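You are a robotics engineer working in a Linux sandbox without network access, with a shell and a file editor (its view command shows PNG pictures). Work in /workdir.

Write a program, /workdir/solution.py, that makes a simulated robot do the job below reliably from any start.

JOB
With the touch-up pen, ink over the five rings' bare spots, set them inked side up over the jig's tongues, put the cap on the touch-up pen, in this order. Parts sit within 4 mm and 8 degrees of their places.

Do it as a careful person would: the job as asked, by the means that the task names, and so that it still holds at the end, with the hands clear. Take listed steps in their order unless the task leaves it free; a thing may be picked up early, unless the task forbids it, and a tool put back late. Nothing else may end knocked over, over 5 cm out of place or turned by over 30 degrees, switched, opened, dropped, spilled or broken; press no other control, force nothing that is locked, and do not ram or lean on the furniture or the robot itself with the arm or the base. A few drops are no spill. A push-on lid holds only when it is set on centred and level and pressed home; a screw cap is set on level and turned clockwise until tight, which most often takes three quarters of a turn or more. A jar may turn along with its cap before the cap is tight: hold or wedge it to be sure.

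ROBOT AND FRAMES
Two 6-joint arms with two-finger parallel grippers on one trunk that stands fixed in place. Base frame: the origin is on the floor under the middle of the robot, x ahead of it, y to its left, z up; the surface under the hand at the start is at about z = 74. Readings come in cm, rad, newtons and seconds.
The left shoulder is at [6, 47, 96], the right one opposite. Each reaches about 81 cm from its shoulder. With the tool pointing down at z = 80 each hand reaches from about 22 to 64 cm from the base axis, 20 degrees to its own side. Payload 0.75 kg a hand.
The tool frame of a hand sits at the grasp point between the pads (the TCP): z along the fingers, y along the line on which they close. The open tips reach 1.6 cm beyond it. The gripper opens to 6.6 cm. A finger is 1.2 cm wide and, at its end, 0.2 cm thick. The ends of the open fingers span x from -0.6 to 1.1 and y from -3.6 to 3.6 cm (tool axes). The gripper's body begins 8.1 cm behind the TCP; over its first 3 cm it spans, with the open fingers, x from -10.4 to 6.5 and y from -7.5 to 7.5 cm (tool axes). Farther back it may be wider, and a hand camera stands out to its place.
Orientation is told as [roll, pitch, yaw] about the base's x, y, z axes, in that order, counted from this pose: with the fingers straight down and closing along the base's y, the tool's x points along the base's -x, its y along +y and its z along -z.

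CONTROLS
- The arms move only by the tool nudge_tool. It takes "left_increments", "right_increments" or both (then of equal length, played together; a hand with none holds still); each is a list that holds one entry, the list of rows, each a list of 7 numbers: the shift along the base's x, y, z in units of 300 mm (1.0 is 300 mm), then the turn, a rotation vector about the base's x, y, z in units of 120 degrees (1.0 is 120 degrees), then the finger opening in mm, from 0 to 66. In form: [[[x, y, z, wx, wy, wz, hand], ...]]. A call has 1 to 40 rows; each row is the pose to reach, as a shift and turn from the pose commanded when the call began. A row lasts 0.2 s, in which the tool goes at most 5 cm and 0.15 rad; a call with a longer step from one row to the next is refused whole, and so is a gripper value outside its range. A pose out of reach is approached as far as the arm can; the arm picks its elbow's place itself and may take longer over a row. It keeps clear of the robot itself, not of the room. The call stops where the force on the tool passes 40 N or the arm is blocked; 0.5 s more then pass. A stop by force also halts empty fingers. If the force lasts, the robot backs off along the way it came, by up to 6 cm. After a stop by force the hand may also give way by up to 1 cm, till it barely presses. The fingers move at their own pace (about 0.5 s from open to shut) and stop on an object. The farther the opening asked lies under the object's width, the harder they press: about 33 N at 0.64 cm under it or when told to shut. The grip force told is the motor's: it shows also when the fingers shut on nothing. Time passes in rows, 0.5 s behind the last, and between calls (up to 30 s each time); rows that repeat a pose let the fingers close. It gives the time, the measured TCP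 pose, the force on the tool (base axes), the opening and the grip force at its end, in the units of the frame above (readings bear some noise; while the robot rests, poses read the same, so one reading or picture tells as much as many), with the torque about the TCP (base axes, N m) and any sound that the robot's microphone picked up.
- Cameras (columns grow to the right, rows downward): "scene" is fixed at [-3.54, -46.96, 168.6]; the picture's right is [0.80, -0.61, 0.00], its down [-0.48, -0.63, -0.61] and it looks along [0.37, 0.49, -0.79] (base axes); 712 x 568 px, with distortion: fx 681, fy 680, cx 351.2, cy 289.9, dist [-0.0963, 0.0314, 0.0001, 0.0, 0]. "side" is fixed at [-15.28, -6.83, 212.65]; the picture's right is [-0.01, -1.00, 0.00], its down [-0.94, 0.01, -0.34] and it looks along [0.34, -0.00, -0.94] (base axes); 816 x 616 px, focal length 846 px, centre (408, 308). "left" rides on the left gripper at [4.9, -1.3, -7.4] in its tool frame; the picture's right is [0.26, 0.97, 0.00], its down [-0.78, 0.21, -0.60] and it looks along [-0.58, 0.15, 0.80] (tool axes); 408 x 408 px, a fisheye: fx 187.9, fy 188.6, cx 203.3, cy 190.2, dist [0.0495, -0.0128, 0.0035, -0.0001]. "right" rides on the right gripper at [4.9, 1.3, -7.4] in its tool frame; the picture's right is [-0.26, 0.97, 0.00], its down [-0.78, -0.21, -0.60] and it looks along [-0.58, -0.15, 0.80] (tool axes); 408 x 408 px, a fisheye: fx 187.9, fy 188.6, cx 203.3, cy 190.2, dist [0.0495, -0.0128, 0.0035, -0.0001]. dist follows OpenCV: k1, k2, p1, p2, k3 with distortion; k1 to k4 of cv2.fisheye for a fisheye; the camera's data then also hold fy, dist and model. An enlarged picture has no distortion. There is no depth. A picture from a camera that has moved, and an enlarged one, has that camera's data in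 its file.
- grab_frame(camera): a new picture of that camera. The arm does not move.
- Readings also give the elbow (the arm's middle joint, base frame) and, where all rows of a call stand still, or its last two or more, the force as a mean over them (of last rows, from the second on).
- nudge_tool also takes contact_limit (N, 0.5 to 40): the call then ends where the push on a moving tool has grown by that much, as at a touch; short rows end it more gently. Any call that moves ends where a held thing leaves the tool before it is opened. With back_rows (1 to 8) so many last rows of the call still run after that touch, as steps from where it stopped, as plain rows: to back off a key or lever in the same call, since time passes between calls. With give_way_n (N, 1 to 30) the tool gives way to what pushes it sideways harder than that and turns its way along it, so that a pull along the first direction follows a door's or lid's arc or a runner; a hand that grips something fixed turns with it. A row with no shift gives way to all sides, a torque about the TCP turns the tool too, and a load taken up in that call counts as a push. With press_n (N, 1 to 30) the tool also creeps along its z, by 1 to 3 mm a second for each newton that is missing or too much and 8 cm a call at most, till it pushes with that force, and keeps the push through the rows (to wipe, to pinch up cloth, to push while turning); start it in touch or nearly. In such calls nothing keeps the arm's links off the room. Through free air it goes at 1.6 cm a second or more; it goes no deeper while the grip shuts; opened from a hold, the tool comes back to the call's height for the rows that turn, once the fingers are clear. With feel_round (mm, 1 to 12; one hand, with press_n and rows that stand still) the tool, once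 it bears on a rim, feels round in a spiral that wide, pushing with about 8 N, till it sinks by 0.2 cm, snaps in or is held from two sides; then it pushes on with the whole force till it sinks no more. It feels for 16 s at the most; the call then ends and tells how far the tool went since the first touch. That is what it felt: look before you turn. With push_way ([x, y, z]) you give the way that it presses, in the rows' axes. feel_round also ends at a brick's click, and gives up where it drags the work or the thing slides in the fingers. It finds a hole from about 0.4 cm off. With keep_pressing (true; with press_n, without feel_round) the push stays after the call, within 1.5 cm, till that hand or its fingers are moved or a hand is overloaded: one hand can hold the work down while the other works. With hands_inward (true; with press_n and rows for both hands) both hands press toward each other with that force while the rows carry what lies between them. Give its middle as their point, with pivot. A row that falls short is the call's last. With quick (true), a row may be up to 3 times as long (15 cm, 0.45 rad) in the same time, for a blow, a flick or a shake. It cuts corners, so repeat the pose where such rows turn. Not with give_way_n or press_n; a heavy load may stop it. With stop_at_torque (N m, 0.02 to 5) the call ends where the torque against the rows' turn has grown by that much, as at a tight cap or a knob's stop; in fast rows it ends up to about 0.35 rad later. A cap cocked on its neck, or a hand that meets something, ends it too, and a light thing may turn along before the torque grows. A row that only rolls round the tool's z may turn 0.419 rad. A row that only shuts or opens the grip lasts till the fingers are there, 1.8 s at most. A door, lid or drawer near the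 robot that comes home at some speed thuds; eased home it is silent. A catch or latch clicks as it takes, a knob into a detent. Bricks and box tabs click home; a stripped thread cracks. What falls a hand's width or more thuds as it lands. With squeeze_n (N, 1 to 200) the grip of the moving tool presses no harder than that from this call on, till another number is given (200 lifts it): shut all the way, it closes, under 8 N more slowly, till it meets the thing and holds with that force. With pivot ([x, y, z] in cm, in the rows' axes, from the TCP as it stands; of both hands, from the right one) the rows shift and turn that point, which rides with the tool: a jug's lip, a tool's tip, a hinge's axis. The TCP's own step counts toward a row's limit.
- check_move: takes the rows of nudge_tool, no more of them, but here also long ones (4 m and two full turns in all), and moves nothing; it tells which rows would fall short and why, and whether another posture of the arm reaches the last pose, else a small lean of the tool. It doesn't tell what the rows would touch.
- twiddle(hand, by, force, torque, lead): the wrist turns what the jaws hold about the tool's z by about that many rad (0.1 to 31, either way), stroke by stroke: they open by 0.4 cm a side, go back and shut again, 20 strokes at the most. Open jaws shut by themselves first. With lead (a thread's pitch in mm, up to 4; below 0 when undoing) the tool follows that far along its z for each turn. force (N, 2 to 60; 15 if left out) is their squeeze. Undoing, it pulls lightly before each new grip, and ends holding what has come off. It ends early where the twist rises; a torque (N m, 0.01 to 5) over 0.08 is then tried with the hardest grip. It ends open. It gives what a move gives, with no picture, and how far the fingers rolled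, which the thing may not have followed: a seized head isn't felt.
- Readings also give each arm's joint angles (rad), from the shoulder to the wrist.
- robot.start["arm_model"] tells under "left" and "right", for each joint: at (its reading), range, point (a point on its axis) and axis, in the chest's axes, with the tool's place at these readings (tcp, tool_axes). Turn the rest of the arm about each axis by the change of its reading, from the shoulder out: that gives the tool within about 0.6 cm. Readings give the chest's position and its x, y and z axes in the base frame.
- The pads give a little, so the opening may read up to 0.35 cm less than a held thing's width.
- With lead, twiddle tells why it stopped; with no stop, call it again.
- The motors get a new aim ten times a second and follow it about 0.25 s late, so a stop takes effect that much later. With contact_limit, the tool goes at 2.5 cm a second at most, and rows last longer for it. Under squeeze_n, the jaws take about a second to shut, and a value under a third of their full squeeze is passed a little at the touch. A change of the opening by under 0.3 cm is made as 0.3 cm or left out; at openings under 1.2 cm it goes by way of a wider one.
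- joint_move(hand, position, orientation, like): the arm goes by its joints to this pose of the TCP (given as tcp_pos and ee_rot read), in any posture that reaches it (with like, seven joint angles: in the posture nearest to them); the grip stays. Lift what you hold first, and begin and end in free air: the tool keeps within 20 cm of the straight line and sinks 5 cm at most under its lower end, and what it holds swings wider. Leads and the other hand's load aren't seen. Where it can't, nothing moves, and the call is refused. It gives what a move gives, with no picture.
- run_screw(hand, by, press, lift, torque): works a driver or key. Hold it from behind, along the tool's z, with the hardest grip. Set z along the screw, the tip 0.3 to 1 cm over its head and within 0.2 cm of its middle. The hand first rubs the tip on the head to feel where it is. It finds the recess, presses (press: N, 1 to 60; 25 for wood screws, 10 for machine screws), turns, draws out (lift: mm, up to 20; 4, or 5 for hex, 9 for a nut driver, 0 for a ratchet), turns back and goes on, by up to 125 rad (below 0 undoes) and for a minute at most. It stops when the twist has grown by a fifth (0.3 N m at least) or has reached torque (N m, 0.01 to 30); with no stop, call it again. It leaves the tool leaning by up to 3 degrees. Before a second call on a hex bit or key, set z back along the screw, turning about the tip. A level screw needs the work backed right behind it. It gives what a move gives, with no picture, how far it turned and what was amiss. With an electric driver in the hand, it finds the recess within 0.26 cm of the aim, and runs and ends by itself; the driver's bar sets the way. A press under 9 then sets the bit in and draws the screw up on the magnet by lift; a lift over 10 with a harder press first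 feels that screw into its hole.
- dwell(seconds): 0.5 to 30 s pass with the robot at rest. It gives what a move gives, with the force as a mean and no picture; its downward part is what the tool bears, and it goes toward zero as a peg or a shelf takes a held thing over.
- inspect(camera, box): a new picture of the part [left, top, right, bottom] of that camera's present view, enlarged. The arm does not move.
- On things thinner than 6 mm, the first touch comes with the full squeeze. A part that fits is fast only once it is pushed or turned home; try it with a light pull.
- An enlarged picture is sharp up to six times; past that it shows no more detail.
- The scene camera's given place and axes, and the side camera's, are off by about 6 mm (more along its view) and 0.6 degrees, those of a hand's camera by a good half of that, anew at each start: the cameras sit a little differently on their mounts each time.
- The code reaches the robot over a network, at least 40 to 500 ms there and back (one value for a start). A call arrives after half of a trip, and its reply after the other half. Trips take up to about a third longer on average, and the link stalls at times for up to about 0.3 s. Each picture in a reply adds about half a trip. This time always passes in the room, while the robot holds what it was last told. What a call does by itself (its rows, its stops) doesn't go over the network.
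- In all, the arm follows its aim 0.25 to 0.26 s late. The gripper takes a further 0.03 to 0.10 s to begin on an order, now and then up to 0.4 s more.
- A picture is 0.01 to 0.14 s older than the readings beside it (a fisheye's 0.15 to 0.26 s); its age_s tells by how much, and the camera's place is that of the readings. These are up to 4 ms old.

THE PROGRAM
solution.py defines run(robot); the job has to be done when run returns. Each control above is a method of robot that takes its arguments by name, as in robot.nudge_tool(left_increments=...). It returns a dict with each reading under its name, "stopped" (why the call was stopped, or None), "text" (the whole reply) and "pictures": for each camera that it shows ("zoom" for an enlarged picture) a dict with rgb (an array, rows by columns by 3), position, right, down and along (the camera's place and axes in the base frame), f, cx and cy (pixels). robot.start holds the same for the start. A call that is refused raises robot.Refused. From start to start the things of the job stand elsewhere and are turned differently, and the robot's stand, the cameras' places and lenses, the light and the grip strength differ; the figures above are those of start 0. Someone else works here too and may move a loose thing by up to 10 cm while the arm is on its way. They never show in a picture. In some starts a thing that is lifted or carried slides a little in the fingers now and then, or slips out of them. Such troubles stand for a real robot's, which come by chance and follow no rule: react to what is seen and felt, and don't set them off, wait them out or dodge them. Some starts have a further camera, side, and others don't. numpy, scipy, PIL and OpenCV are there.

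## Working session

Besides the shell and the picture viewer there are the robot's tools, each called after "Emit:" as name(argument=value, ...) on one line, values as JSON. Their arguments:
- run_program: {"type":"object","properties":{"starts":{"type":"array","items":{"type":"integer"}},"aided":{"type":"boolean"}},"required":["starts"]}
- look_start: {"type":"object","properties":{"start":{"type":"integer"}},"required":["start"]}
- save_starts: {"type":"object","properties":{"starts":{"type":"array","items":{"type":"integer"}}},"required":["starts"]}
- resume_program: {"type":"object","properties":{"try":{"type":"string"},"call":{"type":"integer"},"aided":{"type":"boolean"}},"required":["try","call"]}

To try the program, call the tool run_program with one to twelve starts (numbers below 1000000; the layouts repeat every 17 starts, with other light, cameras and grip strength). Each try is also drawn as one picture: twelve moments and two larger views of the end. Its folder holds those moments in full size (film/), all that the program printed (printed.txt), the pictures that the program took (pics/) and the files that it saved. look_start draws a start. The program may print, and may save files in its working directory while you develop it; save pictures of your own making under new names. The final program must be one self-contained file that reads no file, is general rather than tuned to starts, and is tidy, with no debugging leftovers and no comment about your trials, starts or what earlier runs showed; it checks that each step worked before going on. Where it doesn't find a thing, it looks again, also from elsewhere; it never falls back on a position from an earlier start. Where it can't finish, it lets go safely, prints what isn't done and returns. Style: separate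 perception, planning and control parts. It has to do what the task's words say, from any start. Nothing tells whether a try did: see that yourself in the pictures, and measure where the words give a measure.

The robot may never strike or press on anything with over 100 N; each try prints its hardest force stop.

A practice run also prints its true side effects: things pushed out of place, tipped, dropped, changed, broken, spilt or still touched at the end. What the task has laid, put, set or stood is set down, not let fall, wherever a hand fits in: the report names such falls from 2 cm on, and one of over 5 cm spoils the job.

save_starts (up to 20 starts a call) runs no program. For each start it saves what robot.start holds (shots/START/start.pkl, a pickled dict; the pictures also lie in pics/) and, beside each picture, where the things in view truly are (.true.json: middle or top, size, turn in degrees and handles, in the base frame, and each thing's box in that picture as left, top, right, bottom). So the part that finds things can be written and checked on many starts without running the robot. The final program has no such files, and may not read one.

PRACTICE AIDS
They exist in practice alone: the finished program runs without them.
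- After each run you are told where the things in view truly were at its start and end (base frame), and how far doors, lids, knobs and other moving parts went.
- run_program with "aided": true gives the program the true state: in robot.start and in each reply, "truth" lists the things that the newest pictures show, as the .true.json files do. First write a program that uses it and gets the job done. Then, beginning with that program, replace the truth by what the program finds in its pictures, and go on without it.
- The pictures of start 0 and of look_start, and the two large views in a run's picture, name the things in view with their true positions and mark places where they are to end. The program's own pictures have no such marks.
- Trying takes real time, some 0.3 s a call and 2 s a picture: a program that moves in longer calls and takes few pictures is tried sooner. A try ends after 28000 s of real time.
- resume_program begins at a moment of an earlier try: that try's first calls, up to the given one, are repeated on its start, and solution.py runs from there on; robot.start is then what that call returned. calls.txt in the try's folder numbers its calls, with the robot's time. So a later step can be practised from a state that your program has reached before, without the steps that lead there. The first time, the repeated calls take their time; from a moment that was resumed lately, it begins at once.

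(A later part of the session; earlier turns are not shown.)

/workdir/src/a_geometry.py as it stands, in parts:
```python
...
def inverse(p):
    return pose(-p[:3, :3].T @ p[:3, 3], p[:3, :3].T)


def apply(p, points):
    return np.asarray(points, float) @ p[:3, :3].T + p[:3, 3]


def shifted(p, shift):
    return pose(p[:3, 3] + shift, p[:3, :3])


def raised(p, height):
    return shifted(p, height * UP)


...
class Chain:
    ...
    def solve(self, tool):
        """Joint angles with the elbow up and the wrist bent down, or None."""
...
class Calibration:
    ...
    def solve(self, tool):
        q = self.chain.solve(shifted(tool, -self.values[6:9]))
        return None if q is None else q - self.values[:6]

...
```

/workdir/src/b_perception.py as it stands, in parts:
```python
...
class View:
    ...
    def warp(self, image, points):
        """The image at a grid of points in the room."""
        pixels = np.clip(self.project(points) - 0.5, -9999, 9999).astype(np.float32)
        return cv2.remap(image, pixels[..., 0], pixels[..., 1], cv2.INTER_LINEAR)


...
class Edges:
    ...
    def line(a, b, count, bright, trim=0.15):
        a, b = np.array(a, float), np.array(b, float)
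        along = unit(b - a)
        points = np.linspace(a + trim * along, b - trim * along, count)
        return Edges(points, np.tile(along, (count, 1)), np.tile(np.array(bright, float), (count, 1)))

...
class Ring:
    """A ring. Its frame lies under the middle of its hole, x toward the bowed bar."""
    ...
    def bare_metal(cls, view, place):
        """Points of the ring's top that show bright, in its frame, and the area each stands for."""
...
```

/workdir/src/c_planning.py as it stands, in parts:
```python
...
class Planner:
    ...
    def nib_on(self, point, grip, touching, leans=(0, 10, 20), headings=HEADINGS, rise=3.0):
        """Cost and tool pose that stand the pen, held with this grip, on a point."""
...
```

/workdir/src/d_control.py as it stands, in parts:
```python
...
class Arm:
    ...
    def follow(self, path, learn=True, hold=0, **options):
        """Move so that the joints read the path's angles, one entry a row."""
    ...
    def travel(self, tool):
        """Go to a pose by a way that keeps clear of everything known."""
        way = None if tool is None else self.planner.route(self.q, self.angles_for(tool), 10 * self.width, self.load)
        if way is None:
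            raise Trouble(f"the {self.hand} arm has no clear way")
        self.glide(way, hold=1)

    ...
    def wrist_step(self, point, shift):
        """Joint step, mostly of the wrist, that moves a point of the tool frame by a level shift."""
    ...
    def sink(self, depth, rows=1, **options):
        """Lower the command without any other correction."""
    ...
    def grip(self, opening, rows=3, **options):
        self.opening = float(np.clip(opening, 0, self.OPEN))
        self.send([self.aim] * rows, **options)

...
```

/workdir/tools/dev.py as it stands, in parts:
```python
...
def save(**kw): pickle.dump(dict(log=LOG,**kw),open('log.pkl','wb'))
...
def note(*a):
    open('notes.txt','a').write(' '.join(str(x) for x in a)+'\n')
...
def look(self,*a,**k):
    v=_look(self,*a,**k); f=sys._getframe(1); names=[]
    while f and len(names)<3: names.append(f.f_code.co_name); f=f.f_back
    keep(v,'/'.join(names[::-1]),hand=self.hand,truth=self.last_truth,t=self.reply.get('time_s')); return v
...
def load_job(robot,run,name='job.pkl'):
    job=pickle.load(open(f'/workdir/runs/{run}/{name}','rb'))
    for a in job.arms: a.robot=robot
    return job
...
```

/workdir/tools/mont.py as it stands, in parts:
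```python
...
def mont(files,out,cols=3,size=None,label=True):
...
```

```bash
cd /workdir; cat src/e_job.py; cat tools/dev.py; cat tools/exp.py; cat tools/mont.py
```

```text
from d_control import *  # DEV


# ======================================================================================
# The job
# ======================================================================================

def attempt(step, *arguments, tries=4, recover=None):
    """Run a step until it works; the last Trouble is passed on."""
    for left in reversed(range(tries)):
        try:
            return step(*arguments)
        except Trouble as trouble:
            print(f"{step.__name__}: {trouble}")
            if not left:
                raise
            if recover:
                recover()


class Lookout:
    """Finds the things with the hand cameras and keeps the room up to date."""

    # Heading and tilt in degrees, then the camera's distance back, height and shift along the jig.
    JIG_VIEWS = ((15, 10, 14, 32, 2), (55, 20, 16, 26, 8), (-10, 20, 16, 24, 10), (10, 35, 14, 20, 6),
                 (35, 5, 8, 26, 10), (85, 12, 8, 25, 12), (-30, 10, 10, 28, 14), (45, 35, 12, 17, 0),
                 (20, 15, 10, 18, 12), (60, 25, 14, 20, -4))

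    def __init__(self, room, arms):
        self.room, self.arms = room, arms

    def use(self, arm):
        for other in self.arms:
            if other is not arm:
                other.park()
        return arm

    def jig_view(self, arm, middle, heading, tilt, back, height, shift):
        tool = arm.planner.overlook(middle + (0, arm.side * shift, 0), -arm.side * np.radians(heading),
                                    np.radians(tilt), back, height)
        if tool is None:
            return None
        arm.travel(tool)
        return arm.look()

    def first_sighting(self, arm):
        """Search for the jig with an arm that is not calibrated yet."""
        middles = [(x, y, TABLE) for x in (50, 40, 60) for y in (10, 22, -2, 34, -14)]
        if self.room.jig is None:
            guesses, looks = [], [(np.array(middle), self.JIG_VIEWS[0]) for middle in middles]
        else:
            guesses, looks = [self.room.jig], [(self.room.jig[:3, 3], spec) for spec in self.JIG_VIEWS]
        for middle, spec in looks:
            view = self.jig_view(arm, middle, *spec)
            fit = Jig.detect(view, guesses) if view else Fit(None)
            if fit.score > 0.82:
                return view, fit
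        raise Trouble("the jig was not found")

    def calibrate(self, arm):
        """Calibrate an arm on the jig and its own fingertips; gives the pictures taken for it."""
        model = self.use(arm).model
        model.reset(self.room.jig)
        view, fit = self.first_sighting(arm)
        model.learn_jig(view.q, fit.pose, fit.covariance)
        known, self.room.jig = self.room.jig, model.jig
        views = [view]
        for spec in self.JIG_VIEWS[1:]:
            view = self.jig_view(arm, model.jig[:3, 3], *spec)
            if view is None:
                continue
            views.append(view)
            if len(model.sightings) < 4:
                fit = Jig.detect(view, [model.jig])
            else:
                fit = Jig.fit(view, model.jig, np.r_[[0.5] * 3, [0.02] * 3], (8, 4, 2.5, 2))
            if fit.score > 0.75 and fit.count > 60:
                model.learn_jig(view.q, fit.pose, fit.covariance)
            if len(model.sightings) >= 5 and not model.tips:
                self.sight_fingers(arm)
        if len(model.sightings) < 6:
            self.room.jig = known
            raise Trouble(f"the {arm.hand} camera saw too little of the jig")
        self.room.jig = model.jig
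        return [view.seen_from(model.tool(view.q), model.mount) for view in views]

    @staticmethod
    def sight_fingers(arm):
        view = arm.look(apply(arm.tool, box_corners((-1, -3.8, 0), (1, 3.8, Fingers.REACH))))
        fit = Fingers.locate(view)
        if fit.score > 0.75:
            arm.model.learn_tips(Fingers.TIPS, apply(inverse(view.tool) @ fit.pose, Fingers.TIPS))

    def sweep(self, near, arms):
        """Pictures of the table from above, beginning near a pose."""
        points = [apply(self.room.jig, (x, y, 0)) for x in (-14, 2) for y in range(-48, 49, 16) if x < 0 or abs(y) > 20]
        for point in sorted(points + [near[:3, 3]], key=lambda p: np.linalg.norm(p - near[:3, 3])):
            costs = [(*arm.planner.viewpoint(point, 28, 10 * arm.width, arm.load, 0.2), arm) for arm in arms]
            cost, tool, arm = min(costs, key=lambda entry: entry[0] + entry[2].parked)
            if tool is not None:
                self.use(arm).travel(tool)
                yield arm.look()

    def close_view(self, arm, place, corners, away, slant):
        self.use(arm).travel(arm.planner.viewpoint(apply(place, corners).mean(0), away, 10 * arm.width, arm.load, slant)[1])
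        return arm.look(apply(place, corners))

    def nearest_arm(self, place):
        return min(self.arms, key=lambda arm: np.linalg.norm(arm.chain.shoulder - place[:3, 3]) + 8 * arm.parked)

    def find_holder(self, views):
        """Take the holder from the first picture that shows it, checked by a close look."""
        for view in views:
            fit = Holder.detect(view)
            if fit.score > 0.75 and self.room.open_table(fit.pose):
                view = self.close_view(self.arms[1], fit.pose, Holder.CORNERS, 26, 0.45)
                fit = Holder.detect(view)
                if fit.score > 0.75:
                    self.room.holder = flat_pose(*fit.pose[:2, 3], yaw_of(fit.pose))
                    return
        raise Trouble("the pen holder was not found")

    def rings_in(self, view):
        return [fit.pose for fit in Ring.detect(view) if self.room.open_table(fit.pose)]

    def examine(self, place):
        """A close look at a ring: a Part with its bare spot, or None if no ring lies there."""
        part = None
        for slant in (0.2, 0.5):
            view = self.close_view(self.nearest_arm(place), place, 1.6 * Ring.CORNERS, 18, slant)
            for seen in self.rings_in(view):
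                if distance(seen, place) < 2.5:
                    spot = Ring.spot(view, seen)
                    part = Part(seen, spot)
                    if spot is not None:
                        return part
        return part

    def find_rings(self, views):
        """Add the rings that the pictures show until there is one for each tongue."""
        rings = self.room.rings
        for group in views:
            places = [place for view in group for place in self.rings_in(view)]
            tried = []
            for place in sorted(places, key=lambda p: p[1, 3]):
                if len(rings) < len(Jig.TONGUES) and all(distance(place, p) > 2.5 for p in tried + [r.pose for r in rings]):
                    tried.append(place)
                    rings += filter(None, [self.examine(place)])
            if len(rings) == len(Jig.TONGUES):
                break
        gaps = [np.zeros(5) if r.spot is None else np.linalg.norm(Ring.SPOTS - r.spot[:2], axis=1) for r in rings]
        for k, tongue in zip(*linear_sum_assignment(np.reshape(gaps, (-1, 5)))):
            rings[k].tongue = tongue

    def survey(self):
        views = [view for arm in self.arms for view in attempt(self.calibrate, arm, tries=2)]
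        right_end = self.room.jig @ pose((-10, -30, 0))
        self.find_holder(itertools.chain(views[::-1], self.sweep(right_end, self.arms)))
        self.find_rings(itertools.chain([views], ([view] for view in self.sweep(right_end, self.arms))))


class PenWork:
    """Taking the pen, inking, capping and putting it back, all with one arm."""

    SLIDE, CAPPED = 8.4, 0.7

    def __init__(self, room, lookout, arm):
        self.room, self.lookout, self.arm = room, lookout, arm
        self.grip = None
        self.capped = False

    def hold(self, grip):
        self.grip, self.arm.load = grip, None if grip is None else pen_points(grip)

    def look(self, points=()):
        """An enlarged picture of some points and the pen's front; brings the grip up to date.

        The picture that it gives leaves the pen out.
        """
        arm = self.arm
        front = apply(arm.tool @ self.grip, box_corners((-0.7, -0.7, -0.3), (0.7, 0.7, 4.2)))
        view = arm.look(np.r_[front, np.reshape(points, (-1, 3))], 3)
        if not self.capped:
            fit = Pen.track(view, self.grip, 0.12)
            if fit.score < 0.55:
                fit = Pen.detect_held(arm.look(apply(arm.tool, box_corners((-2, -1, 2), (9, 1, 9)))), Pen.lean(self.grip))
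            if fit.score < 0.55:
                raise Trouble("the pen is not seen in the fingers")
            self.hold(fit.pose)
        return view.without(apply(view.tool @ self.grip, Pen.CORNERS))

    def sight_holder(self, view):
        """Correct the holder's place by a picture; Trouble if it is no longer there."""
        fit = Holder.fit(view, self.room.holder, 0.6)
        if fit.score < 0.6 or fit.count < 40:
            self.lookout.find_holder(self.lookout.sweep(self.room.holder, [self.arm]))
            raise Trouble("the pen holder had moved")
        self.room.holder = fit.pose

    def take(self, degrees=30):
        """Draw the pen out of the holder, with the fingers at a slant to it."""
        arm, room = self.lookout.use(self.arm), self.room
        grip = Pen.in_fingers(np.radians(degrees), self.SLIDE - self.CAPPED * self.capped)
        foot = Holder.HOLE + self.CAPPED * self.capped * UP
        _, tool = arm.planner.nib_on(apply(room.holder, foot), grip, ("pen", "holder", "table"), (0,), rise=9)
        arm.opening = 44.0
        arm.travel(tool if tool is None else tool @ pose((0, 0, -9)))
        local = inverse(room.holder) @ tool
        self.sight_holder(arm.look(apply(room.holder, 1.1 * Holder.CORNERS)))
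        tool = room.holder @ local
        arm.line(tool @ pose((0, 0, -0.5)))
        arm.settle(tool, 0.1)
        arm.grip(0, 5, squeeze_n=200)
        if not 0.7 < arm.width < 1.6:
            arm.grip(44)
            arm.line(tool @ pose((0, 0, -9)))
            raise Trouble("the fingers did not get the pen")
        room.pen_stands = False
        self.hold(grip)
        arm.line(raised(arm.tool, 8.5), 0.9)
        self.look()


class Job:
    def __init__(self, robot):
        self.room = Room()
        self.arms = [Arm(robot, hand, self.room) for hand in HANDS]
        self.lookout = Lookout(self.room, self.arms)
        self.pen = PenWork(self.room, self.lookout, self.arms[1])
"""dev helpers on top of src"""
import sys,pickle; sys.path[:0]=['/workdir/src','/workdir/tools']
from e_job import *
import d_control
from PIL import Image
np.set_printoptions(precision=2,suppress=True,linewidth=170)
D=np.radians
LOG=[]
def keep(v,tag,**kw):
    LOG.append(dict(tag=tag,view=pack(v),**kw)); return v
def pack(v):
    d=dict(v.__dict__); d['rgb']=v.rgb.astype(np.uint8); d.pop('grey'); return d
def unpack(d):
    v=View.__new__(View); v.__dict__.update(d); v.__dict__.pop('eye',None); v.mount=inverse(v.tool)@v.camera; v.rgb=d['rgb'].astype(np.float32); v.grey=v.rgb.mean(2); return v
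def save(**kw): pickle.dump(dict(log=LOG,**kw),open('log.pkl','wb'))
def load(run):
    d=pickle.load(open(f'/workdir/runs/{run}/log.pkl','rb'))
    for e in d['log']: e['view']=unpack(e['view'])
    return d
def truth(r,name): return [t for t in r['truth'] if t['name']==name]
def draw(v,pts=None,scale=1.5,gamma=1,pts2=None,mask=False,text=None):
    im=np.clip(255*(v.rgb/255)**gamma,0,255).astype(np.uint8)
    if mask: im[v.clear==0]=im[v.clear==0]*[1,.5,.5]+[0,0,60]
    im=cv2.resize(im,None,fx=scale,fy=scale,interpolation=cv2.INTER_CUBIC)
    for P,c in((pts,(255,0,0)),(pts2,(0,255,0))):
        if P is not None and len(P):
            for u in np.clip(v.project(np.atleast_2d(P)),-999,999): cv2.circle(im,(int(u[0]*scale*16-8),int(u[1]*scale*16-8)),14,c,-1,cv2.LINE_AA,4)
    if text: cv2.putText(im,text,(4,14),0,.45,(255,0,255),1,cv2.LINE_AA)
    return im
def cube(c,h): return np.array(c)+np.array(list(itertools.product((-1,1),repeat=3)))*h
def aim_cam(arm,eye,yaw,tilt):
    T=pose((0,0,0),tool_axes(yaw,tilt)); return shifted(T,np.array(eye)-(T@arm.model.mount)[:3,3])
def calibrate(arm,jig):
    s=1 if arm.hand=='left' else -1
    for yaw,tilt,back,h,dy in ((20,10,16,28,4),(55,20,16,26,8),(-10,20,16,24,10),(10,35,14,20,6),(35,5,8,26,10),(85,12,8,25,12),(-30,10,10,28,14),(45,35,12,17,0),(20,15,10,18,12),(60,25,14,20,-4)):
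        yaw=-s*D(yaw); c=jig[:3,3]+[0,s*dy,0]
        for k in range(14):
            T=aim_cam(arm,c-np.array([np.cos(yaw),np.sin(yaw),0])*back+[-k*.5,s*k*1.5,h],yaw,D(tilt)); q=arm.model.solve(T)
            if q is not None and q[2]>.55 and q[4]>.35 and T[0,3]<jig[0,3]+2: break
        else: print('no view'); continue
        arm.glide([q],hold=1); v=keep(arm.look(),'cal',hand=arm.hand)
        first=len(arm.model.sightings)<3
        f=Jig.fit(v,jig,np.r_[[3]*3,[.1]*3] if first else np.r_[[.4]*3,[.015]*3],(20,14,10,6,4,2.5,2) if first else (8,4,2.5,2))
        if f.score>.7: arm.model.learn_jig(arm.q,f.pose,f.covariance)
def dump_arms(*arms,name='arms.pkl',**kw):
    out=[]
    for a in arms: d=dict(a.__dict__); d.pop('robot'); d.pop('reply',None); out.append(d)
    pickle.dump((out,kw),open(name,'wb'))
def load_arms(robot,run):
    out,kw=pickle.load(open(f'/workdir/runs/{run}/arms.pkl','rb')); A=[]
    for d in out: a=Arm.__new__(Arm); a.__dict__.update(d); a.robot=robot; A.append(a)
    return A,kw
def triangulate(obs):
    A=np.zeros((3,3));b=np.zeros(3)
    for v,uv in obs:
        r=v.rays(np.array(uv,float)); M=np.eye(3)-np.outer(r,r); A+=M; b+=M@v.eye
    X=np.linalg.solve(A,b); return X,[np.round(v.project(X)-uv,1) for v,uv in obs]

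import traceback,time,builtins
NOTES=[]
def note(*a):
    open('notes.txt','a').write(' '.join(str(x) for x in a)+'\n')
_look=Arm.look
def look(self,*a,**k):
    v=_look(self,*a,**k); f=sys._getframe(1); names=[]
    while f and len(names)<3: names.append(f.f_code.co_name); f=f.f_back
    keep(v,'/'.join(names[::-1]),hand=self.hand,truth=self.last_truth,t=self.reply.get('time_s')); return v
Arm.look=look
def dump_job(job,name='job.pkl'):
    rs=[(a.robot,a.reply) for a in job.arms]
    for a in job.arms: a.robot=None; a.reply={}
    pickle.dump(job,open(name,'wb'))
    for a,r in zip(job.arms,rs): a.robot,a.reply=r
def load_job(robot,run,name='job.pkl'):
    job=pickle.load(open(f'/workdir/runs/{run}/{name}','rb'))
    for a in job.arms: a.robot=robot
    return job
def ring_truth(ts): return [flat_pose(*t['centre'][:2],D(t['yaw']+90))@pose((-.2,0,0)) for t in ts if t['name']=='coated ring']
from dev import *
from mont import mont
IMS=[]
def crop(v,ring,nib=None):
    g=np.stack(np.meshgrid(np.linspace(-.6,.6,150),np.linspace(.6,-.6,150),[0]),-1)[:,:,0]+ring.spot
    im=np.clip(v.warp(v.rgb,apply(ring.pose,g))*1.3,0,255).astype(np.uint8)
    if nib is not None:
        l=apply(inverse(ring.pose),nib)-ring.spot; cv2.circle(im,(int(75+l[0]*125),int(75-l[1]*125)),2,(255,0,0),-1)
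    IMS.append(im)
def run(robot):
    try: go(robot)
    finally:
        save(start=robot.start)
        if IMS: mont(IMS,'m.png',8)
def go(robot):
    job=load_job(robot,'018_start0'); room=job.room; pen=job.pen; arm=pen.arm
    for n,ring in enumerate(room.rings[:4]):
        def see():
            v=pen.look(apply(ring.pose,Ring.CORNERS)); f=Ring.fit(v,ring.pose,.3)
            if f.score>.6: ring.pose=f.pose
            pts,a=Ring.bare_metal(v,ring.pose); pts=pts[np.linalg.norm(pts-ring.spot,axis=1)<.45]
            nib=apply(v.tool@pen.grip,Pen.NIB)-Pen.BALL*UP; crop(v,ring,nib)
            print('  %.2f area %.1f'%(f.score,100*a*len(pts)),'nib-spot',10*(nib-apply(ring.pose,ring.spot)),'grip',pen.grip[:3,3],'F',arm.force)
            return pts
        _,tool=arm.planner.nib_on(apply(ring.pose,ring.spot),pen.grip,('table',ring)); print(n,arm.model.solve(tool))
        arm.travel(raised(tool,2.5)); pts=see(); ring.spot=pts.mean(0)
        for rep in range(2):
            nib=apply(pen.grip,Pen.NIB); head=unit(arm.tool[:3,2]*(1,1,0)); side=np.cross(UP,head)
            P=apply(ring.pose,pts); c=P.mean(0); a=(P-c)@head; b=(P-c)@side
            start=c+head*(a.min()+.03)
            def goal(h): return shifted(arm.tool,start+(h+Pen.BALL)*UP-apply(arm.tool,nib))
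            if rep==0: arm.line(goal(.7))
            ok=arm.settle(goal(.4),.05,nib); 
            hit=arm.lower(nib,c[2]+Pen.BALL-.25,.1,.12); print('  ',ok,hit); see()
            here=apply(arm.tool,nib); path=[]; q0=arm.q; low=0
            lines=np.arange(a.min()+.03,a.max()+.05,.08 if n%2 else .12)
            for k,al in enumerate(lines):
                for be in (b.min()-.1,b.max()+.1)[::(-1)**k]:
                    sh=c+head*al+side*be-here; q=q0+arm.wrist_step(nib,sh)
                    low=max(low,apply(arm.model.tool(q),nib)[2]-here[2])
                    path.append(q+arm.angles_for(raised(arm.tool,-low))-q0); path.append(path[-1])
            arm.follow(path,learn=False); see()
            arm.line(shifted(arm.tool,1.2*UP)); pts=see()
            if not len(pts): break
        while len(IMS)%8: IMS.append(IMS[-1]*0)
        arm.line(raised(arm.tool,2))
import sys
from PIL import Image, ImageDraw
def mont(files,out,cols=3,size=None,label=True):
    ims=[Image.open(f).convert('RGB') if isinstance(f,str) else Image.fromarray(f) for f in files]
    if size: ims=[im.resize((size,int(size*im.height/im.width)),Image.LANCZOS) for im in ims]
    w=max(i.width for i in ims);h=max(i.height for i in ims)
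    rows=(len(ims)+cols-1)//cols
    W=Image.new('RGB',(cols*w,rows*h))
    d=ImageDraw.Draw(W)
    for k,im in enumerate(ims):
        W.paste(im,((k%cols)*w,(k//cols)*h))
        if label and isinstance(files[k],str): d.text(((k%cols)*w+3,(k//cols)*h+3),files[k].split('/')[-1],fill=(255,0,0))
    W.save(out)
if __name__=='__main__':
    mont(sys.argv[4:],sys.argv[1],int(sys.argv[2]),int(sys.argv[3]) or None)
```

View /workdir/start0/pics/000_scene.png

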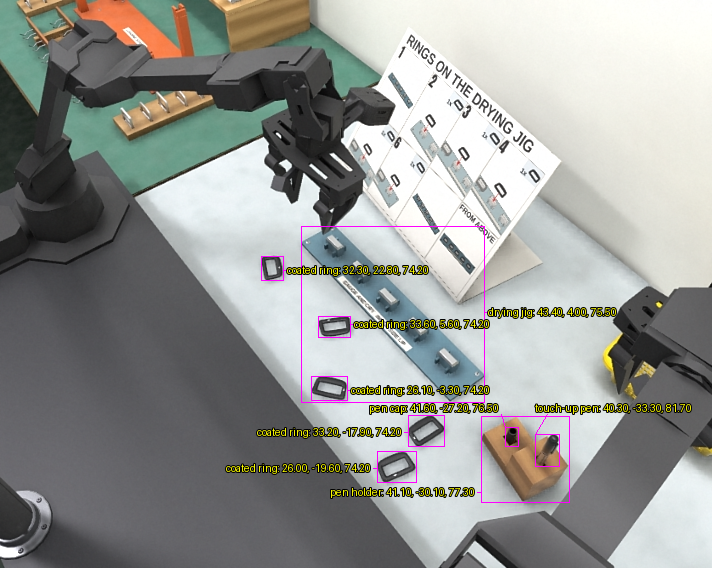

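View /workdir/runs/019_start0/m.png

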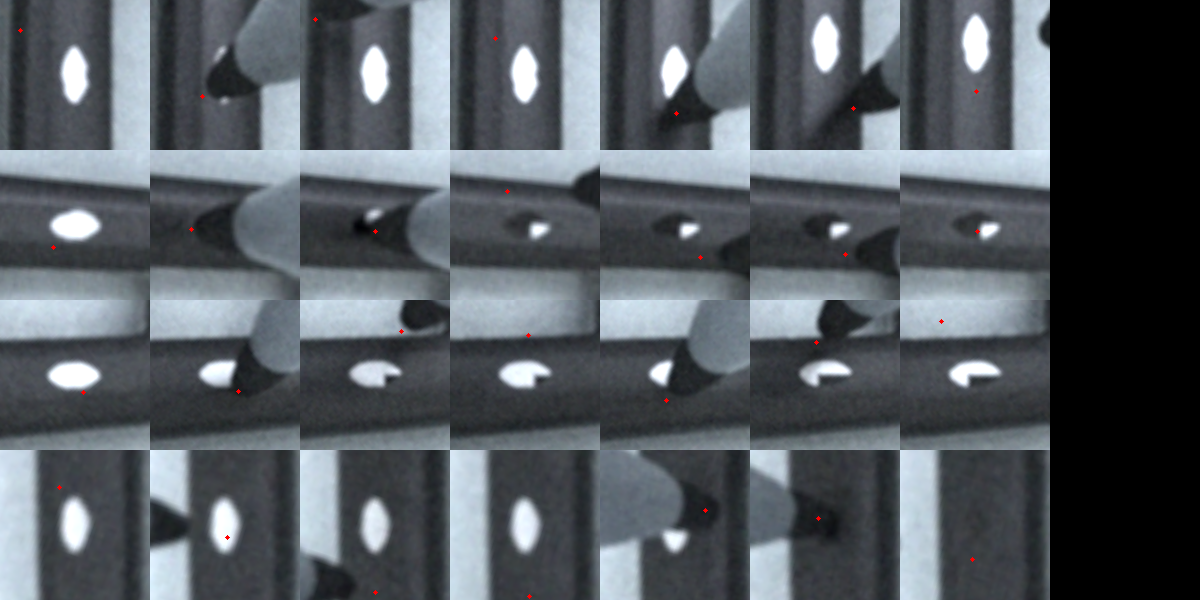

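```bash
cd /workdir; cat runs/019_start0/printed.txt | head -60; ls runs | tail -30; sed -n '55,72p' runs/018_start0/calls.txt | cut -c1-150
```

```text
0 [ 0.63  0.21  2.29  0.77  0.78 -2.09]
  0.96 area 7.8 nib-spot [-4.37 -3.49 23.43] grip [4.09 0.01 7.21] F [0.9 0.  1.6]
   False True
  0.96 area 0.0 nib-spot [ 1.26 -2.14  2.08] grip [4.07 0.03 7.11] F [-0.2 -1.   1.4]
  0.95 area 7.8 nib-spot [-5.39 -3.73  2.08] grip [4.08 0.03 7.14] F [-1.1 -0.4  0.2]
  0.97 area 7.7 nib-spot [-3.24 -1.67 13.06] grip [4.07 0.02 7.13] F [-1.2  0.5 -2.3]
   True True
  0.96 area 2.9 nib-spot [ 3.01 -0.59 -0.16] grip [4.08 0.03 7.09] F [-1.2 -3.   7.1]
  0.64 area 7.7 nib-spot [3.13 1.67 1.19] grip [4.09 0.02 7.04] F [-0.8 -1.2  4.9]
  0.63 area 7.6 nib-spot [ 1.42 -0.27 11.34] grip [4.09 0.02 7.02] F [ 0.7  1.3 -2.8]
1 [ 0.64  0.28  2.18  0.84  0.61 -1.74]
  0.97 area 7.4 nib-spot [ 1.77 -1.82 23.12] grip [4.09 0.02 7.07] F [1.5 0.3 2.4]
   True True
  0.96 area 0.0 nib-spot [ 0.18 -2.71  1.59] grip [4.1  0.02 7.05] F [-0.5 -0.2  1.3]
  0.97 area 0.0 nib-spot [ 0.52 -0.02  0.29] grip [4.1  0.01 7.04] F [0.  0.8 1.1]
  0.98 area 1.3 nib-spot [-2.76 -1.22  9.65] grip [4.1  0.02 7.07] F [-0.4 -0.7 -2.5]
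   False True
  0.97 area 1.2 nib-spot [2.75 1.91 3.38] grip [4.1  0.02 7.06] F [-0.4 -0.5  1.6]
  0.97 area 1.1 nib-spot [2.49 1.54 2.38] grip [4.1  0.02 7.04] F [0. 0. 1.]
  0.98 area 1.3 nib-spot [ 0.6   0.16 11.96] grip [4.09 0.02 7.07] F [-0.4 -0.3 -2. ]
2 [ 0.96  0.43  1.9   0.68  0.54 -1.29]
  1.00 area 7.3 nib-spot [ 1.46 -0.72 22.8 ] grip [4.1  0.04 7.05] F [-1.2 -2.   0.2]
   True True
  0.92 area 2.3 nib-spot [ 1.64 -0.33  0.77] grip [4.1  0.03 7.  ] F [-0.8 -2.3  0.9]
  0.94 area 4.8 nib-spot [-0.55  4.01  1.95] grip [4.09 0.04 6.98] F [-0.6 -1.   1.1]
  0.98 area 6.3 nib-spot [-1.79  2.57 11.19] grip [4.1  0.05 6.98] F [ 0.6  0.3 -2.9]
   False True
  0.94 area 0.4 nib-spot [ 0.77 -2.03  2.25] grip [4.1  0.04 6.96] F [-0.8 -0.5  1.3]
  0.98 area 4.1 nib-spot [-2.17  1.61  2.19] grip [4.1  0.03 6.96] F [-0.4 -2.2  0.1]
  0.98 area 5.3 nib-spot [-4.76  1.49 12.26] grip [4.09 0.04 6.97] F [ 0.3  0.4 -2.3]
3 [ 1.11  0.76  1.29 -0.09  0.61  0.11]
  1.00 area 7.1 nib-spot [ 3.26 -0.26 24.05] grip [4.09 0.03 7.06] F [-2.1 -4.2 -0.4]
   False True
  1.00 area 7.0 nib-spot [-0.96  0.33  6.69] grip [4.08 0.02 7.12] F [-1.2 -2.2  1.3]
  0.99 area 6.6 nib-spot [-4.7   2.58  4.14] grip [4.1  0.02 7.15] F [-0.1 -0.2  0.2]
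  1.00 area 6.9 nib-spot [-5.07  2.51 16.82] grip [4.09 0.02 7.16] F [ 0.4 -0.4 -2.5]
   True True
  0.98 area 0.4 nib-spot [-0.16 -2.69 -0.71] grip [4.1  0.02 7.14] F [-2.1 -2.2  2.2]
  0.98 area 0.0 nib-spot [ 0.71  0.22 -0.95] grip [4.12 0.01 7.16] F [-0.6 -3.1  4. ]
  1.00 area 0.0 nib-spot [-2.2   1.54 10.96] grip [4.09 0.01 7.18] F [ 1.   0.2 -2.9]
003_start0
004_start0
005_start0
005_start15
005_start5
006_start0
007_start0
007_start15
007_start5
008_start0
009_start0
010_start0
011_start0
012_start0
013_start0
014_start0
015_start0
015_start10
015_start13
015_start15
015_start2
015_start3
015_start6
016_start0
017_start0
017_start4
017_start8
018_start0
018_start4
019_start0
55 124.3 s nudge_tool
56 124.4 s inspect
57 128.2 s nudge_tool
58 128.3 s inspect
59 133.6 s nudge_tool
60 137.9 s nudge_tool
61 138.0 s inspect
62 140.9 s nudge_tool
63 141.7 s nudge_tool
64 142.6 s nudge_tool
65 143.4 s nudge_tool
66 145.2 s nudge_tool
67 149.1 s nudge_tool
68 149.2 s inspect
```

```bash
cd /workdir; cat > tools/exp.py <<'EOF'
from dev import *
from mont import mont
IMS=[]
def crop(v,ring,nib=None):
    g=np.stack(np.meshgrid(np.linspace(-.6,.6,150),np.linspace(.6,-.6,150),[0]),-1)[:,:,0]+ring.spot
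    im=np.clip(v.warp(v.rgb,apply(ring.pose,g))*1.3,0,255).astype(np.uint8)
    if nib is not None:
        l=apply(inverse(ring.pose),nib)-ring.spot; cv2.circle(im,(int(75+l[0]*125),int(75-l[1]*125)),2,(255,0,0),-1)
    IMS.append(im)
def run(robot):
    try: go(robot)
    finally:
        save(start=robot.start)
        if IMS: mont(IMS,'m.png',4)
def go(robot):
    job=load_job(robot,'018_start0'); room=job.room; pen=job.pen; arm=pen.arm
    for n,ring in enumerate(room.rings[:4]):
        def see(show=False,say=True):
            v=pen.look(apply(ring.pose,Ring.CORNERS)); f=Ring.fit(v,ring.pose,.4)
            if f.score>.6: ring.pose=f.pose
            pts,a=Ring.bare_metal(v,ring.pose); pts=pts[np.linalg.norm(pts-ring.spot,axis=1)<.45]
            nib=apply(v.tool@pen.grip,Pen.NIB)-Pen.BALL*UP
            if show: crop(v,ring,nib)
            if say: note('  %.2f A%.1f'%(f.score,100*a*len(pts)),'vis',np.round(10*(nib-apply(ring.pose,ring.spot)),1),'mod',np.round(10*(apply(arm.tool,N0)-Pen.BALL*UP-C0),1),'gz %.2f'%pen.grip[2,3],'F',arm.force,'lag',np.round(1000*(arm.q-arm.aim)).astype(int))
            return pts
        leans=(0,) if n%2==0 else (-18,)
        _,tool=arm.planner.nib_on(apply(ring.pose,ring.spot),pen.grip,('table',ring),leans)
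        if tool is None: _,tool=arm.planner.nib_on(apply(ring.pose,ring.spot),pen.grip,('table',ring)); leans=0
        note(n,leans,arm.model.solve(tool))
        arm.travel(raised(tool,2.5)); pts=see(True,False); ring.spot=pts.mean(0)
        N0=nib=apply(pen.grip,Pen.NIB); C0=apply(ring.pose,ring.spot)
        def goal(h): return shifted(arm.tool,apply(ring.pose,ring.spot)+(h+Pen.BALL)*UP-apply(arm.tool,apply(pen.grip,Pen.NIB)))
        arm.line(goal(.9)); see()
        for k in range(16):
            miss=(apply(ring.pose,ring.spot)-apply(arm.tool@pen.grip,Pen.NIB)); h=-miss[2]-Pen.BALL
            if h>.2 and np.linalg.norm(miss[:2])>.06:
                arm.follow([arm.q+.8*arm.wrist_step(nib,miss)]); note('   wrist',arm.force)
            arm.sink(.15 if h>.45 else .07); see()
            if arm.force[2]>3.5: break
        see(True,False)
        arm.line(shifted(arm.tool,1.4*UP)); pts=see(True)
        arm.line(raised(arm.tool,2)); see(True,False)
EOF
rm -f /tmp/m.png
```

```text
(no output)
```

Emit:
resume_program(try="018_start0", call=68)

```text
start 0: the program ran to its end; ended at 246 s after 138 calls; force stops 0; side effects: tu pen is still touched; picture: runs/020_start0/film.png
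truly, at the start (base frame, cm): touch-up pen middle [40.3, -33.3, 81.7], turned -101.0 degrees; drying jig middle [43.4, 4.0, 75.5], turned -90.0 degrees; coated ring middle [32.3, 22.8, 74.2], turned -115.0 degrees; coated ring middle [33.2, -17.9, 74.2], turned -4.0 degrees; coated ring middle [33.6, 5.6, 74.2], turned 152.0 degrees; coated ring middle [26.1, -3.3, 74.2], turned -51.0 degrees; coated ring middle [26.0, -19.6, 74.2], turned -13.0 degrees; pen holder middle [41.1, -30.1, 77.3], turned -101.0 degrees; pen cap middle [41.6, -27.2, 76.5], turned -101.0 degrees; ring bundle middle [39.6, -64.0, 76.1], turned -75.0 degrees
truly, at the end (base frame, cm): touch-up pen middle [33.3, 6.8, 84.9], turned -111.0 degrees; drying jig middle [43.4, 4.0, 75.5], turned -90.0 degrees; coated ring middle [32.3, 22.8, 74.2], turned -115.0 degrees; coated ring middle [33.3, -17.9, 74.2], turned -4.0 degrees; coated ring middle [33.6, 5.7, 74.2], turned 152.0 degrees; coated ring middle [26.1, -3.2, 74.2], turned -51.0 degrees; coated ring middle [25.9, -19.6, 74.2], turned -13.0 degrees; drying leaflet middle [65.4, 16.3, 87.3], turned -97.0 degrees; raw slider middle [28.9, 74.5, 76.5], turned -90.0 degrees; raw rectangle ring middle [33.2, 74.5, 76.5], turned -90.0 degrees; pen cap middle [41.7, -27.0, 76.5], turned -102.0 degrees; raw d-ring middle [37.5, 74.5, 76.6], turned -90.0 degrees; raw rectangle ring middle [41.8, 74.5, 76.5], turned -90.0 degrees; casting holder middle [39.6, 74.5, 74.8], turned -90.0 degrees; raw slider middle [46.1, 74.5, 76.5], turned -90.0 degrees; pen holder middle [41.1, -29.8, 77.3], turned -102.0 degrees
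```

```bash
cd /workdir; cat runs/020_start0/notes.txt
```

```text
0 (0,) [ 0.63  0.21  2.29  0.77  0.78 -2.09]
  0.95 A7.8 vis [ 2.4  1.1 11.2] mod [2.4 2.2 9.4] gz 7.12 F [-1.8 -2.6  0.8] lag [-11  -5   7  -1  28  -5]
   wrist [-0.9 -0.7  0.3]
  0.93 A7.6 vis [-2.7 -0.3 11. ] mod [-2.4  0.2 10.6] gz 7.11 F [-1.6 -1.   0.9] lag [-14 -10   6   3  21  -8]
   wrist [-1.  -0.3  1. ]
  0.90 A7.8 vis [0.5 0.  9.7] mod [-0.4  0.7  8.5] gz 7.08 F [-1.5 -0.9  0.9] lag [-13  -9   4   1  26  -5]
  0.96 A7.8 vis [0.2 0.  8.2] mod [-0.9  0.8  6.9] gz 7.06 F [-1.8 -1.1  1.9] lag [-11  -8   3  -1  27  -2]
  0.93 A7.8 vis [ 0.2 -0.1  6.6] mod [-0.3  1.   5.1] gz 7.04 F [-1.4 -1.2  1.3] lag [-12  -6   1  -2  28  -3]
  0.92 A7.8 vis [1.1 0.6 5.4] mod [1.3 1.6 3.6] gz 7.04 F [-0.5  0.5  1.2] lag [-12  -5  -1  -2  25  -4]
   wrist [-0.3 -0.2  0.7]
  0.94 A7.8 vis [-1.8  0.3  4.7] mod [-1.9  1.3  3.6] gz 7.07 F [-0.2 -0.6  0.9] lag [-13  -8   0   1  17  -5]
   wrist [-1.5 -0.9  0.4]
  0.93 A6.8 vis [-2.4  0.1  3.1] mod [-1.8  1.   2.3] gz 7.09 F [-1.3 -0.9  1.3] lag [-12  -8  -3  -2  32  -2]
   wrist [-0.8 -0.6  0.9]
  0.95 A2.9 vis [0.8 0.5 2. ] mod [0.7 1.6 1.5] gz 7.07 F [-0.8  0.1  1.5] lag [-12  -9  -3   0  31 -11]
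   wrist [-0.2 -0.1 -0.2]
  0.93 A5.8 vis [-2.5 -0.4  1.9] mod [-3.3 -0.2  0.5] gz 7.10 F [-1.3 -1.3  0.5] lag [-12  -8  -1  -3  19  -2]
  0.91 A6.9 vis [-3.3 -0.7  0.5] mod [-3.8 -0.2 -0.5] gz 7.14 F [ 0.4 -0.3  1.5] lag [-12  -6  -2  -3  21   0]
  0.95 A6.8 vis [-3.5 -0.7  0.2] mod [-3.4 -0.3 -0.5] gz 7.13 F [-0.3 -0.4  1.9] lag [-12  -8  -2  -5  21   3]
  0.95 A7.1 vis [-3.7 -0.8  0.1] mod [-3.4 -0.2 -0.5] gz 7.14 F [-0.1 -0.6  0.7] lag [-12 -10  -3  -7  23   6]
  0.94 A7.3 vis [-4.  -0.6 -0.6] mod [-3.7  0.  -1.1] gz 7.16 F [-1.  -2.4  5. ] lag [-12 -11  -1  -3  23   1]
  0.95 A8.1 vis [-6.7 -1.4  9.3] mod [-6.6 -0.8  8.8] gz 7.16 F [-0.5 -0.5 -3.2] lag [-14  26   5  10  18 -19]
1 (-18,) [ 0.84  0.33  1.99  0.11  0.66 -0.52]
  0.99 A6.4 vis [ 4.2  2.4 11.9] mod [ 5.3  3.1 11.9] gz 7.01 F [0.  0.  1.5] lag [ -2 -17   7   8   1 -14]
   wrist [-0.6  0.8  1.8]
  0.99 A6.4 vis [ 4.4  2.2 10.4] mod [5.  2.3 9.1] gz 6.97 F [0.  0.1 1.2] lag [ -3 -14   8   5   4 -12]
   wrist [0.7 1.1 1.2]
  0.99 A6.5 vis [2.1 1.9 8.6] mod [2.7 1.7 7.5] gz 6.98 F [-0.1  0.4  0.7] lag [ -5 -15  10  11  -4 -19]
   wrist [-0.1  0.2  1.2]
  0.99 A3.9 vis [0.6 0.4 6.4] mod [0.2 0.8 5.5] gz 6.99 F [-0.6  0.1  1. ] lag [ -7 -15  12  22  -5 -30]
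   wrist [ 0.  -0.5 -0.3]
  1.00 A0.9 vis [-1.   0.   4.7] mod [-0.5  0.2  4. ] gz 6.99 F [0.6 1.  0.3] lag [ -6 -14  10  19  -2 -28]
   wrist [0.9 1.1 1.4]
  0.99 A6.3 vis [1.9 3.5 2.6] mod [3.1 3.2 2.5] gz 7.01 F [0.1 0.5 1.1] lag [ -9 -14  11  11  -3 -17]
   wrist [-1.7 -1.2  1. ]
  0.99 A0.9 vis [-1.5  0.5  1.5] mod [-0.8  0.9  1.2] gz 7.01 F [-0.2  0.   1. ] lag [ -6 -11   9  17   4 -20]
  0.98 A0.8 vis [-1.5  0.4  1. ] mod [-0.7  1.1  1.1] gz 7.03 F [ 0.  -0.6  1. ] lag [ -6 -14  10  15   2 -17]
  0.99 A0.6 vis [-1.6  0.2  0.5] mod [-0.8  1.   0.8] gz 7.01 F [-0.7  0.1  2.8] lag [ -5 -15  11  14   3 -17]
  0.99 A0.4 vis [-1.6  0.2  0.4] mod [-0.8  1.1  0.9] gz 7.01 F [-0.9 -0.1  3.9] lag [ -6 -17  10  17   5 -19]
  1.00 A0.3 vis [-2.3 -2.3 14. ] mod [-1.4 -1.6 13.5] gz 6.98 F [ 0.9  0.5 -2.3] lag [ -6  22  16  13  -4 -17]
2 (0,) [ 0.96  0.43  1.9   0.68  0.54 -1.28]
  0.96 A7.2 vis [-0.3  0.2  9. ] mod [-1.   0.7  8.9] gz 6.97 F [-1.1 -2.9  0.6] lag [ -9  -9  18  18   8 -22]
  0.96 A7.1 vis [-0.1  1.   8. ] mod [-0.3  0.6  6.4] gz 6.96 F [-2.1 -2.6  0.7] lag [-10  -6  18  20   5 -26]
   wrist [-1.  -1.1  0.4]
  0.97 A6.9 vis [0.9 2.7 7.8] mod [0.9 2.6 7.8] gz 6.98 F [-0.4 -0.5  1.7] lag [ -9 -11  17  21  -2 -26]
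   wrist [-2.  -3.8  0.6]
  0.99 A6.8 vis [-1.2  0.1  4.7] mod [-2.  -0.7  4.3] gz 6.99 F [-2.2 -0.6  1.5] lag [ -8  -8  15  15   6 -14]
   wrist [-1.5 -1.4  0.9]
  0.96 A4.2 vis [-0.9  0.3  3.1] mod [-1.1 -0.5  2.7] gz 6.98 F [-1.4 -1.7  1. ] lag [ -8  -7  12  14  12 -12]
   wrist [-1.4 -0.1  1. ]
  0.96 A5.9 vis [-0.   1.1  3.5] mod [-0.8  0.7  2.9] gz 6.97 F [-0.4 -0.2  0.9] lag [ -7  -8  12  22  11 -23]
   wrist [-1.8 -1.   0.5]
  0.97 A0.6 vis [0.1 0.1 1.6] mod [-0.1 -0.9  1.4] gz 6.99 F [-1.6 -0.4 -0.2] lag [-10  -7  13  25   5 -35]
  0.96 A0.1 vis [-0.  0.  1.] mod [-0.8 -0.8  0.8] gz 6.98 F [-1.4 -0.4  1.4] lag [ -9  -8  13  28   7 -37]
  0.97 A0.1 vis [0. 0. 1.] mod [-0.5 -0.7  0.8] gz 6.99 F [ 0.5 -1.3  2.4] lag [-10  -9  12  27   9 -37]
  0.98 A0.4 vis [0.2 0.3 0.9] mod [-0.5 -0.5 -0.3] gz 7.00 F [0.  0.7 2.3] lag [-10  -7  11  25   9 -34]
  0.97 A1.2 vis [0.5 0.8 0.6] mod [-0.6 -0.1 -0.4] gz 6.99 F [-0.3 -1.8  4. ] lag [-10  -8  11  28   9 -35]
  0.96 A2.4 vis [ 0.6 -1.9 10.3] mod [-0.1 -2.8 10.6] gz 7.01 F [ 0.3  0.8 -3. ] lag [-10  27  19  24   2 -30]
3 0 [ 1.11  0.75  1.3  -0.09  0.6   0.11]
  0.99 A6.9 vis [-0.   1.5  6.4] mod [-0.5  2.   6.1] gz 7.14 F [-0.8 -1.2  1.4] lag [-3 -3  9 -2 -3  0]
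   wrist [0.5 2.  2.2]
  0.98 A6.9 vis [-0.4  1.4  3.6] mod [-1.1  1.   3.6] gz 7.17 F [0.1 1.8 1.9] lag [ -3  -6  19  -3 -17   2]
   wrist [0.5 0.5 1.1]
  0.99 A3.0 vis [-0.5  0.6  2.4] mod [-1.1 -0.2  2.8] gz 7.19 F [0.9 0.5 1. ] lag [ -3  -7  20   0 -17  -1]
   wrist [-0.8 -1.7  0.7]
  0.98 A0.2 vis [-0.7 -0.2  1.5] mod [-0.7 -0.2  2.8] gz 7.19 F [-0.4 -0.1  1.1] lag [ -3  -8  19   1 -16  -2]
  0.98 A0.0 vis [-0.8 -0.6  1.2] mod [-0.9 -0.8  1.9] gz 7.19 F [-0.5  0.9  0.6] lag [ -3  -8  20   2 -15  -3]
  0.98 A0.0 vis [-0.7 -1.   0.8] mod [-0.9 -0.8  2.2] gz 7.18 F [-0.4 -0.3  1.2] lag [ -2 -10  19  -1 -12   0]
  0.98 A0.0 vis [-1.1 -1.7 -0.9] mod [-1.3 -1.8 -0. ] gz 7.16 F [-0.7 -1.1  2.7] lag [ -3  -9  22   1 -13  -3]
  0.98 A0.0 vis [-1.  -1.4 -0.9] mod [-1.2 -1.6 -0. ] gz 7.17 F [-0.5 -1.5  2.4] lag [ -2 -10  21  -2 -12   0]
  0.99 A0.0 vis [-0.7 -0.7 -1.1] mod [-0.8 -0.8 -0. ] gz 7.18 F [0.6 1.  2.6] lag [ -3 -11  22   0 -16   0]
  0.99 A0.0 vis [-0.7 -0.7 -1. ] mod [-0.8 -0.6  0.1] gz 7.16 F [-1.3 -1.6  5.9] lag [ -3 -12  21   0 -14  -1]
  1.00 A5.9 vis [ 0.6 -0.9 13. ] mod [-0.6 -0.6 13.8] gz 7.18 F [ 0.3  0.9 -1.8] lag [ -3  34  29  13 -24 -13]
```

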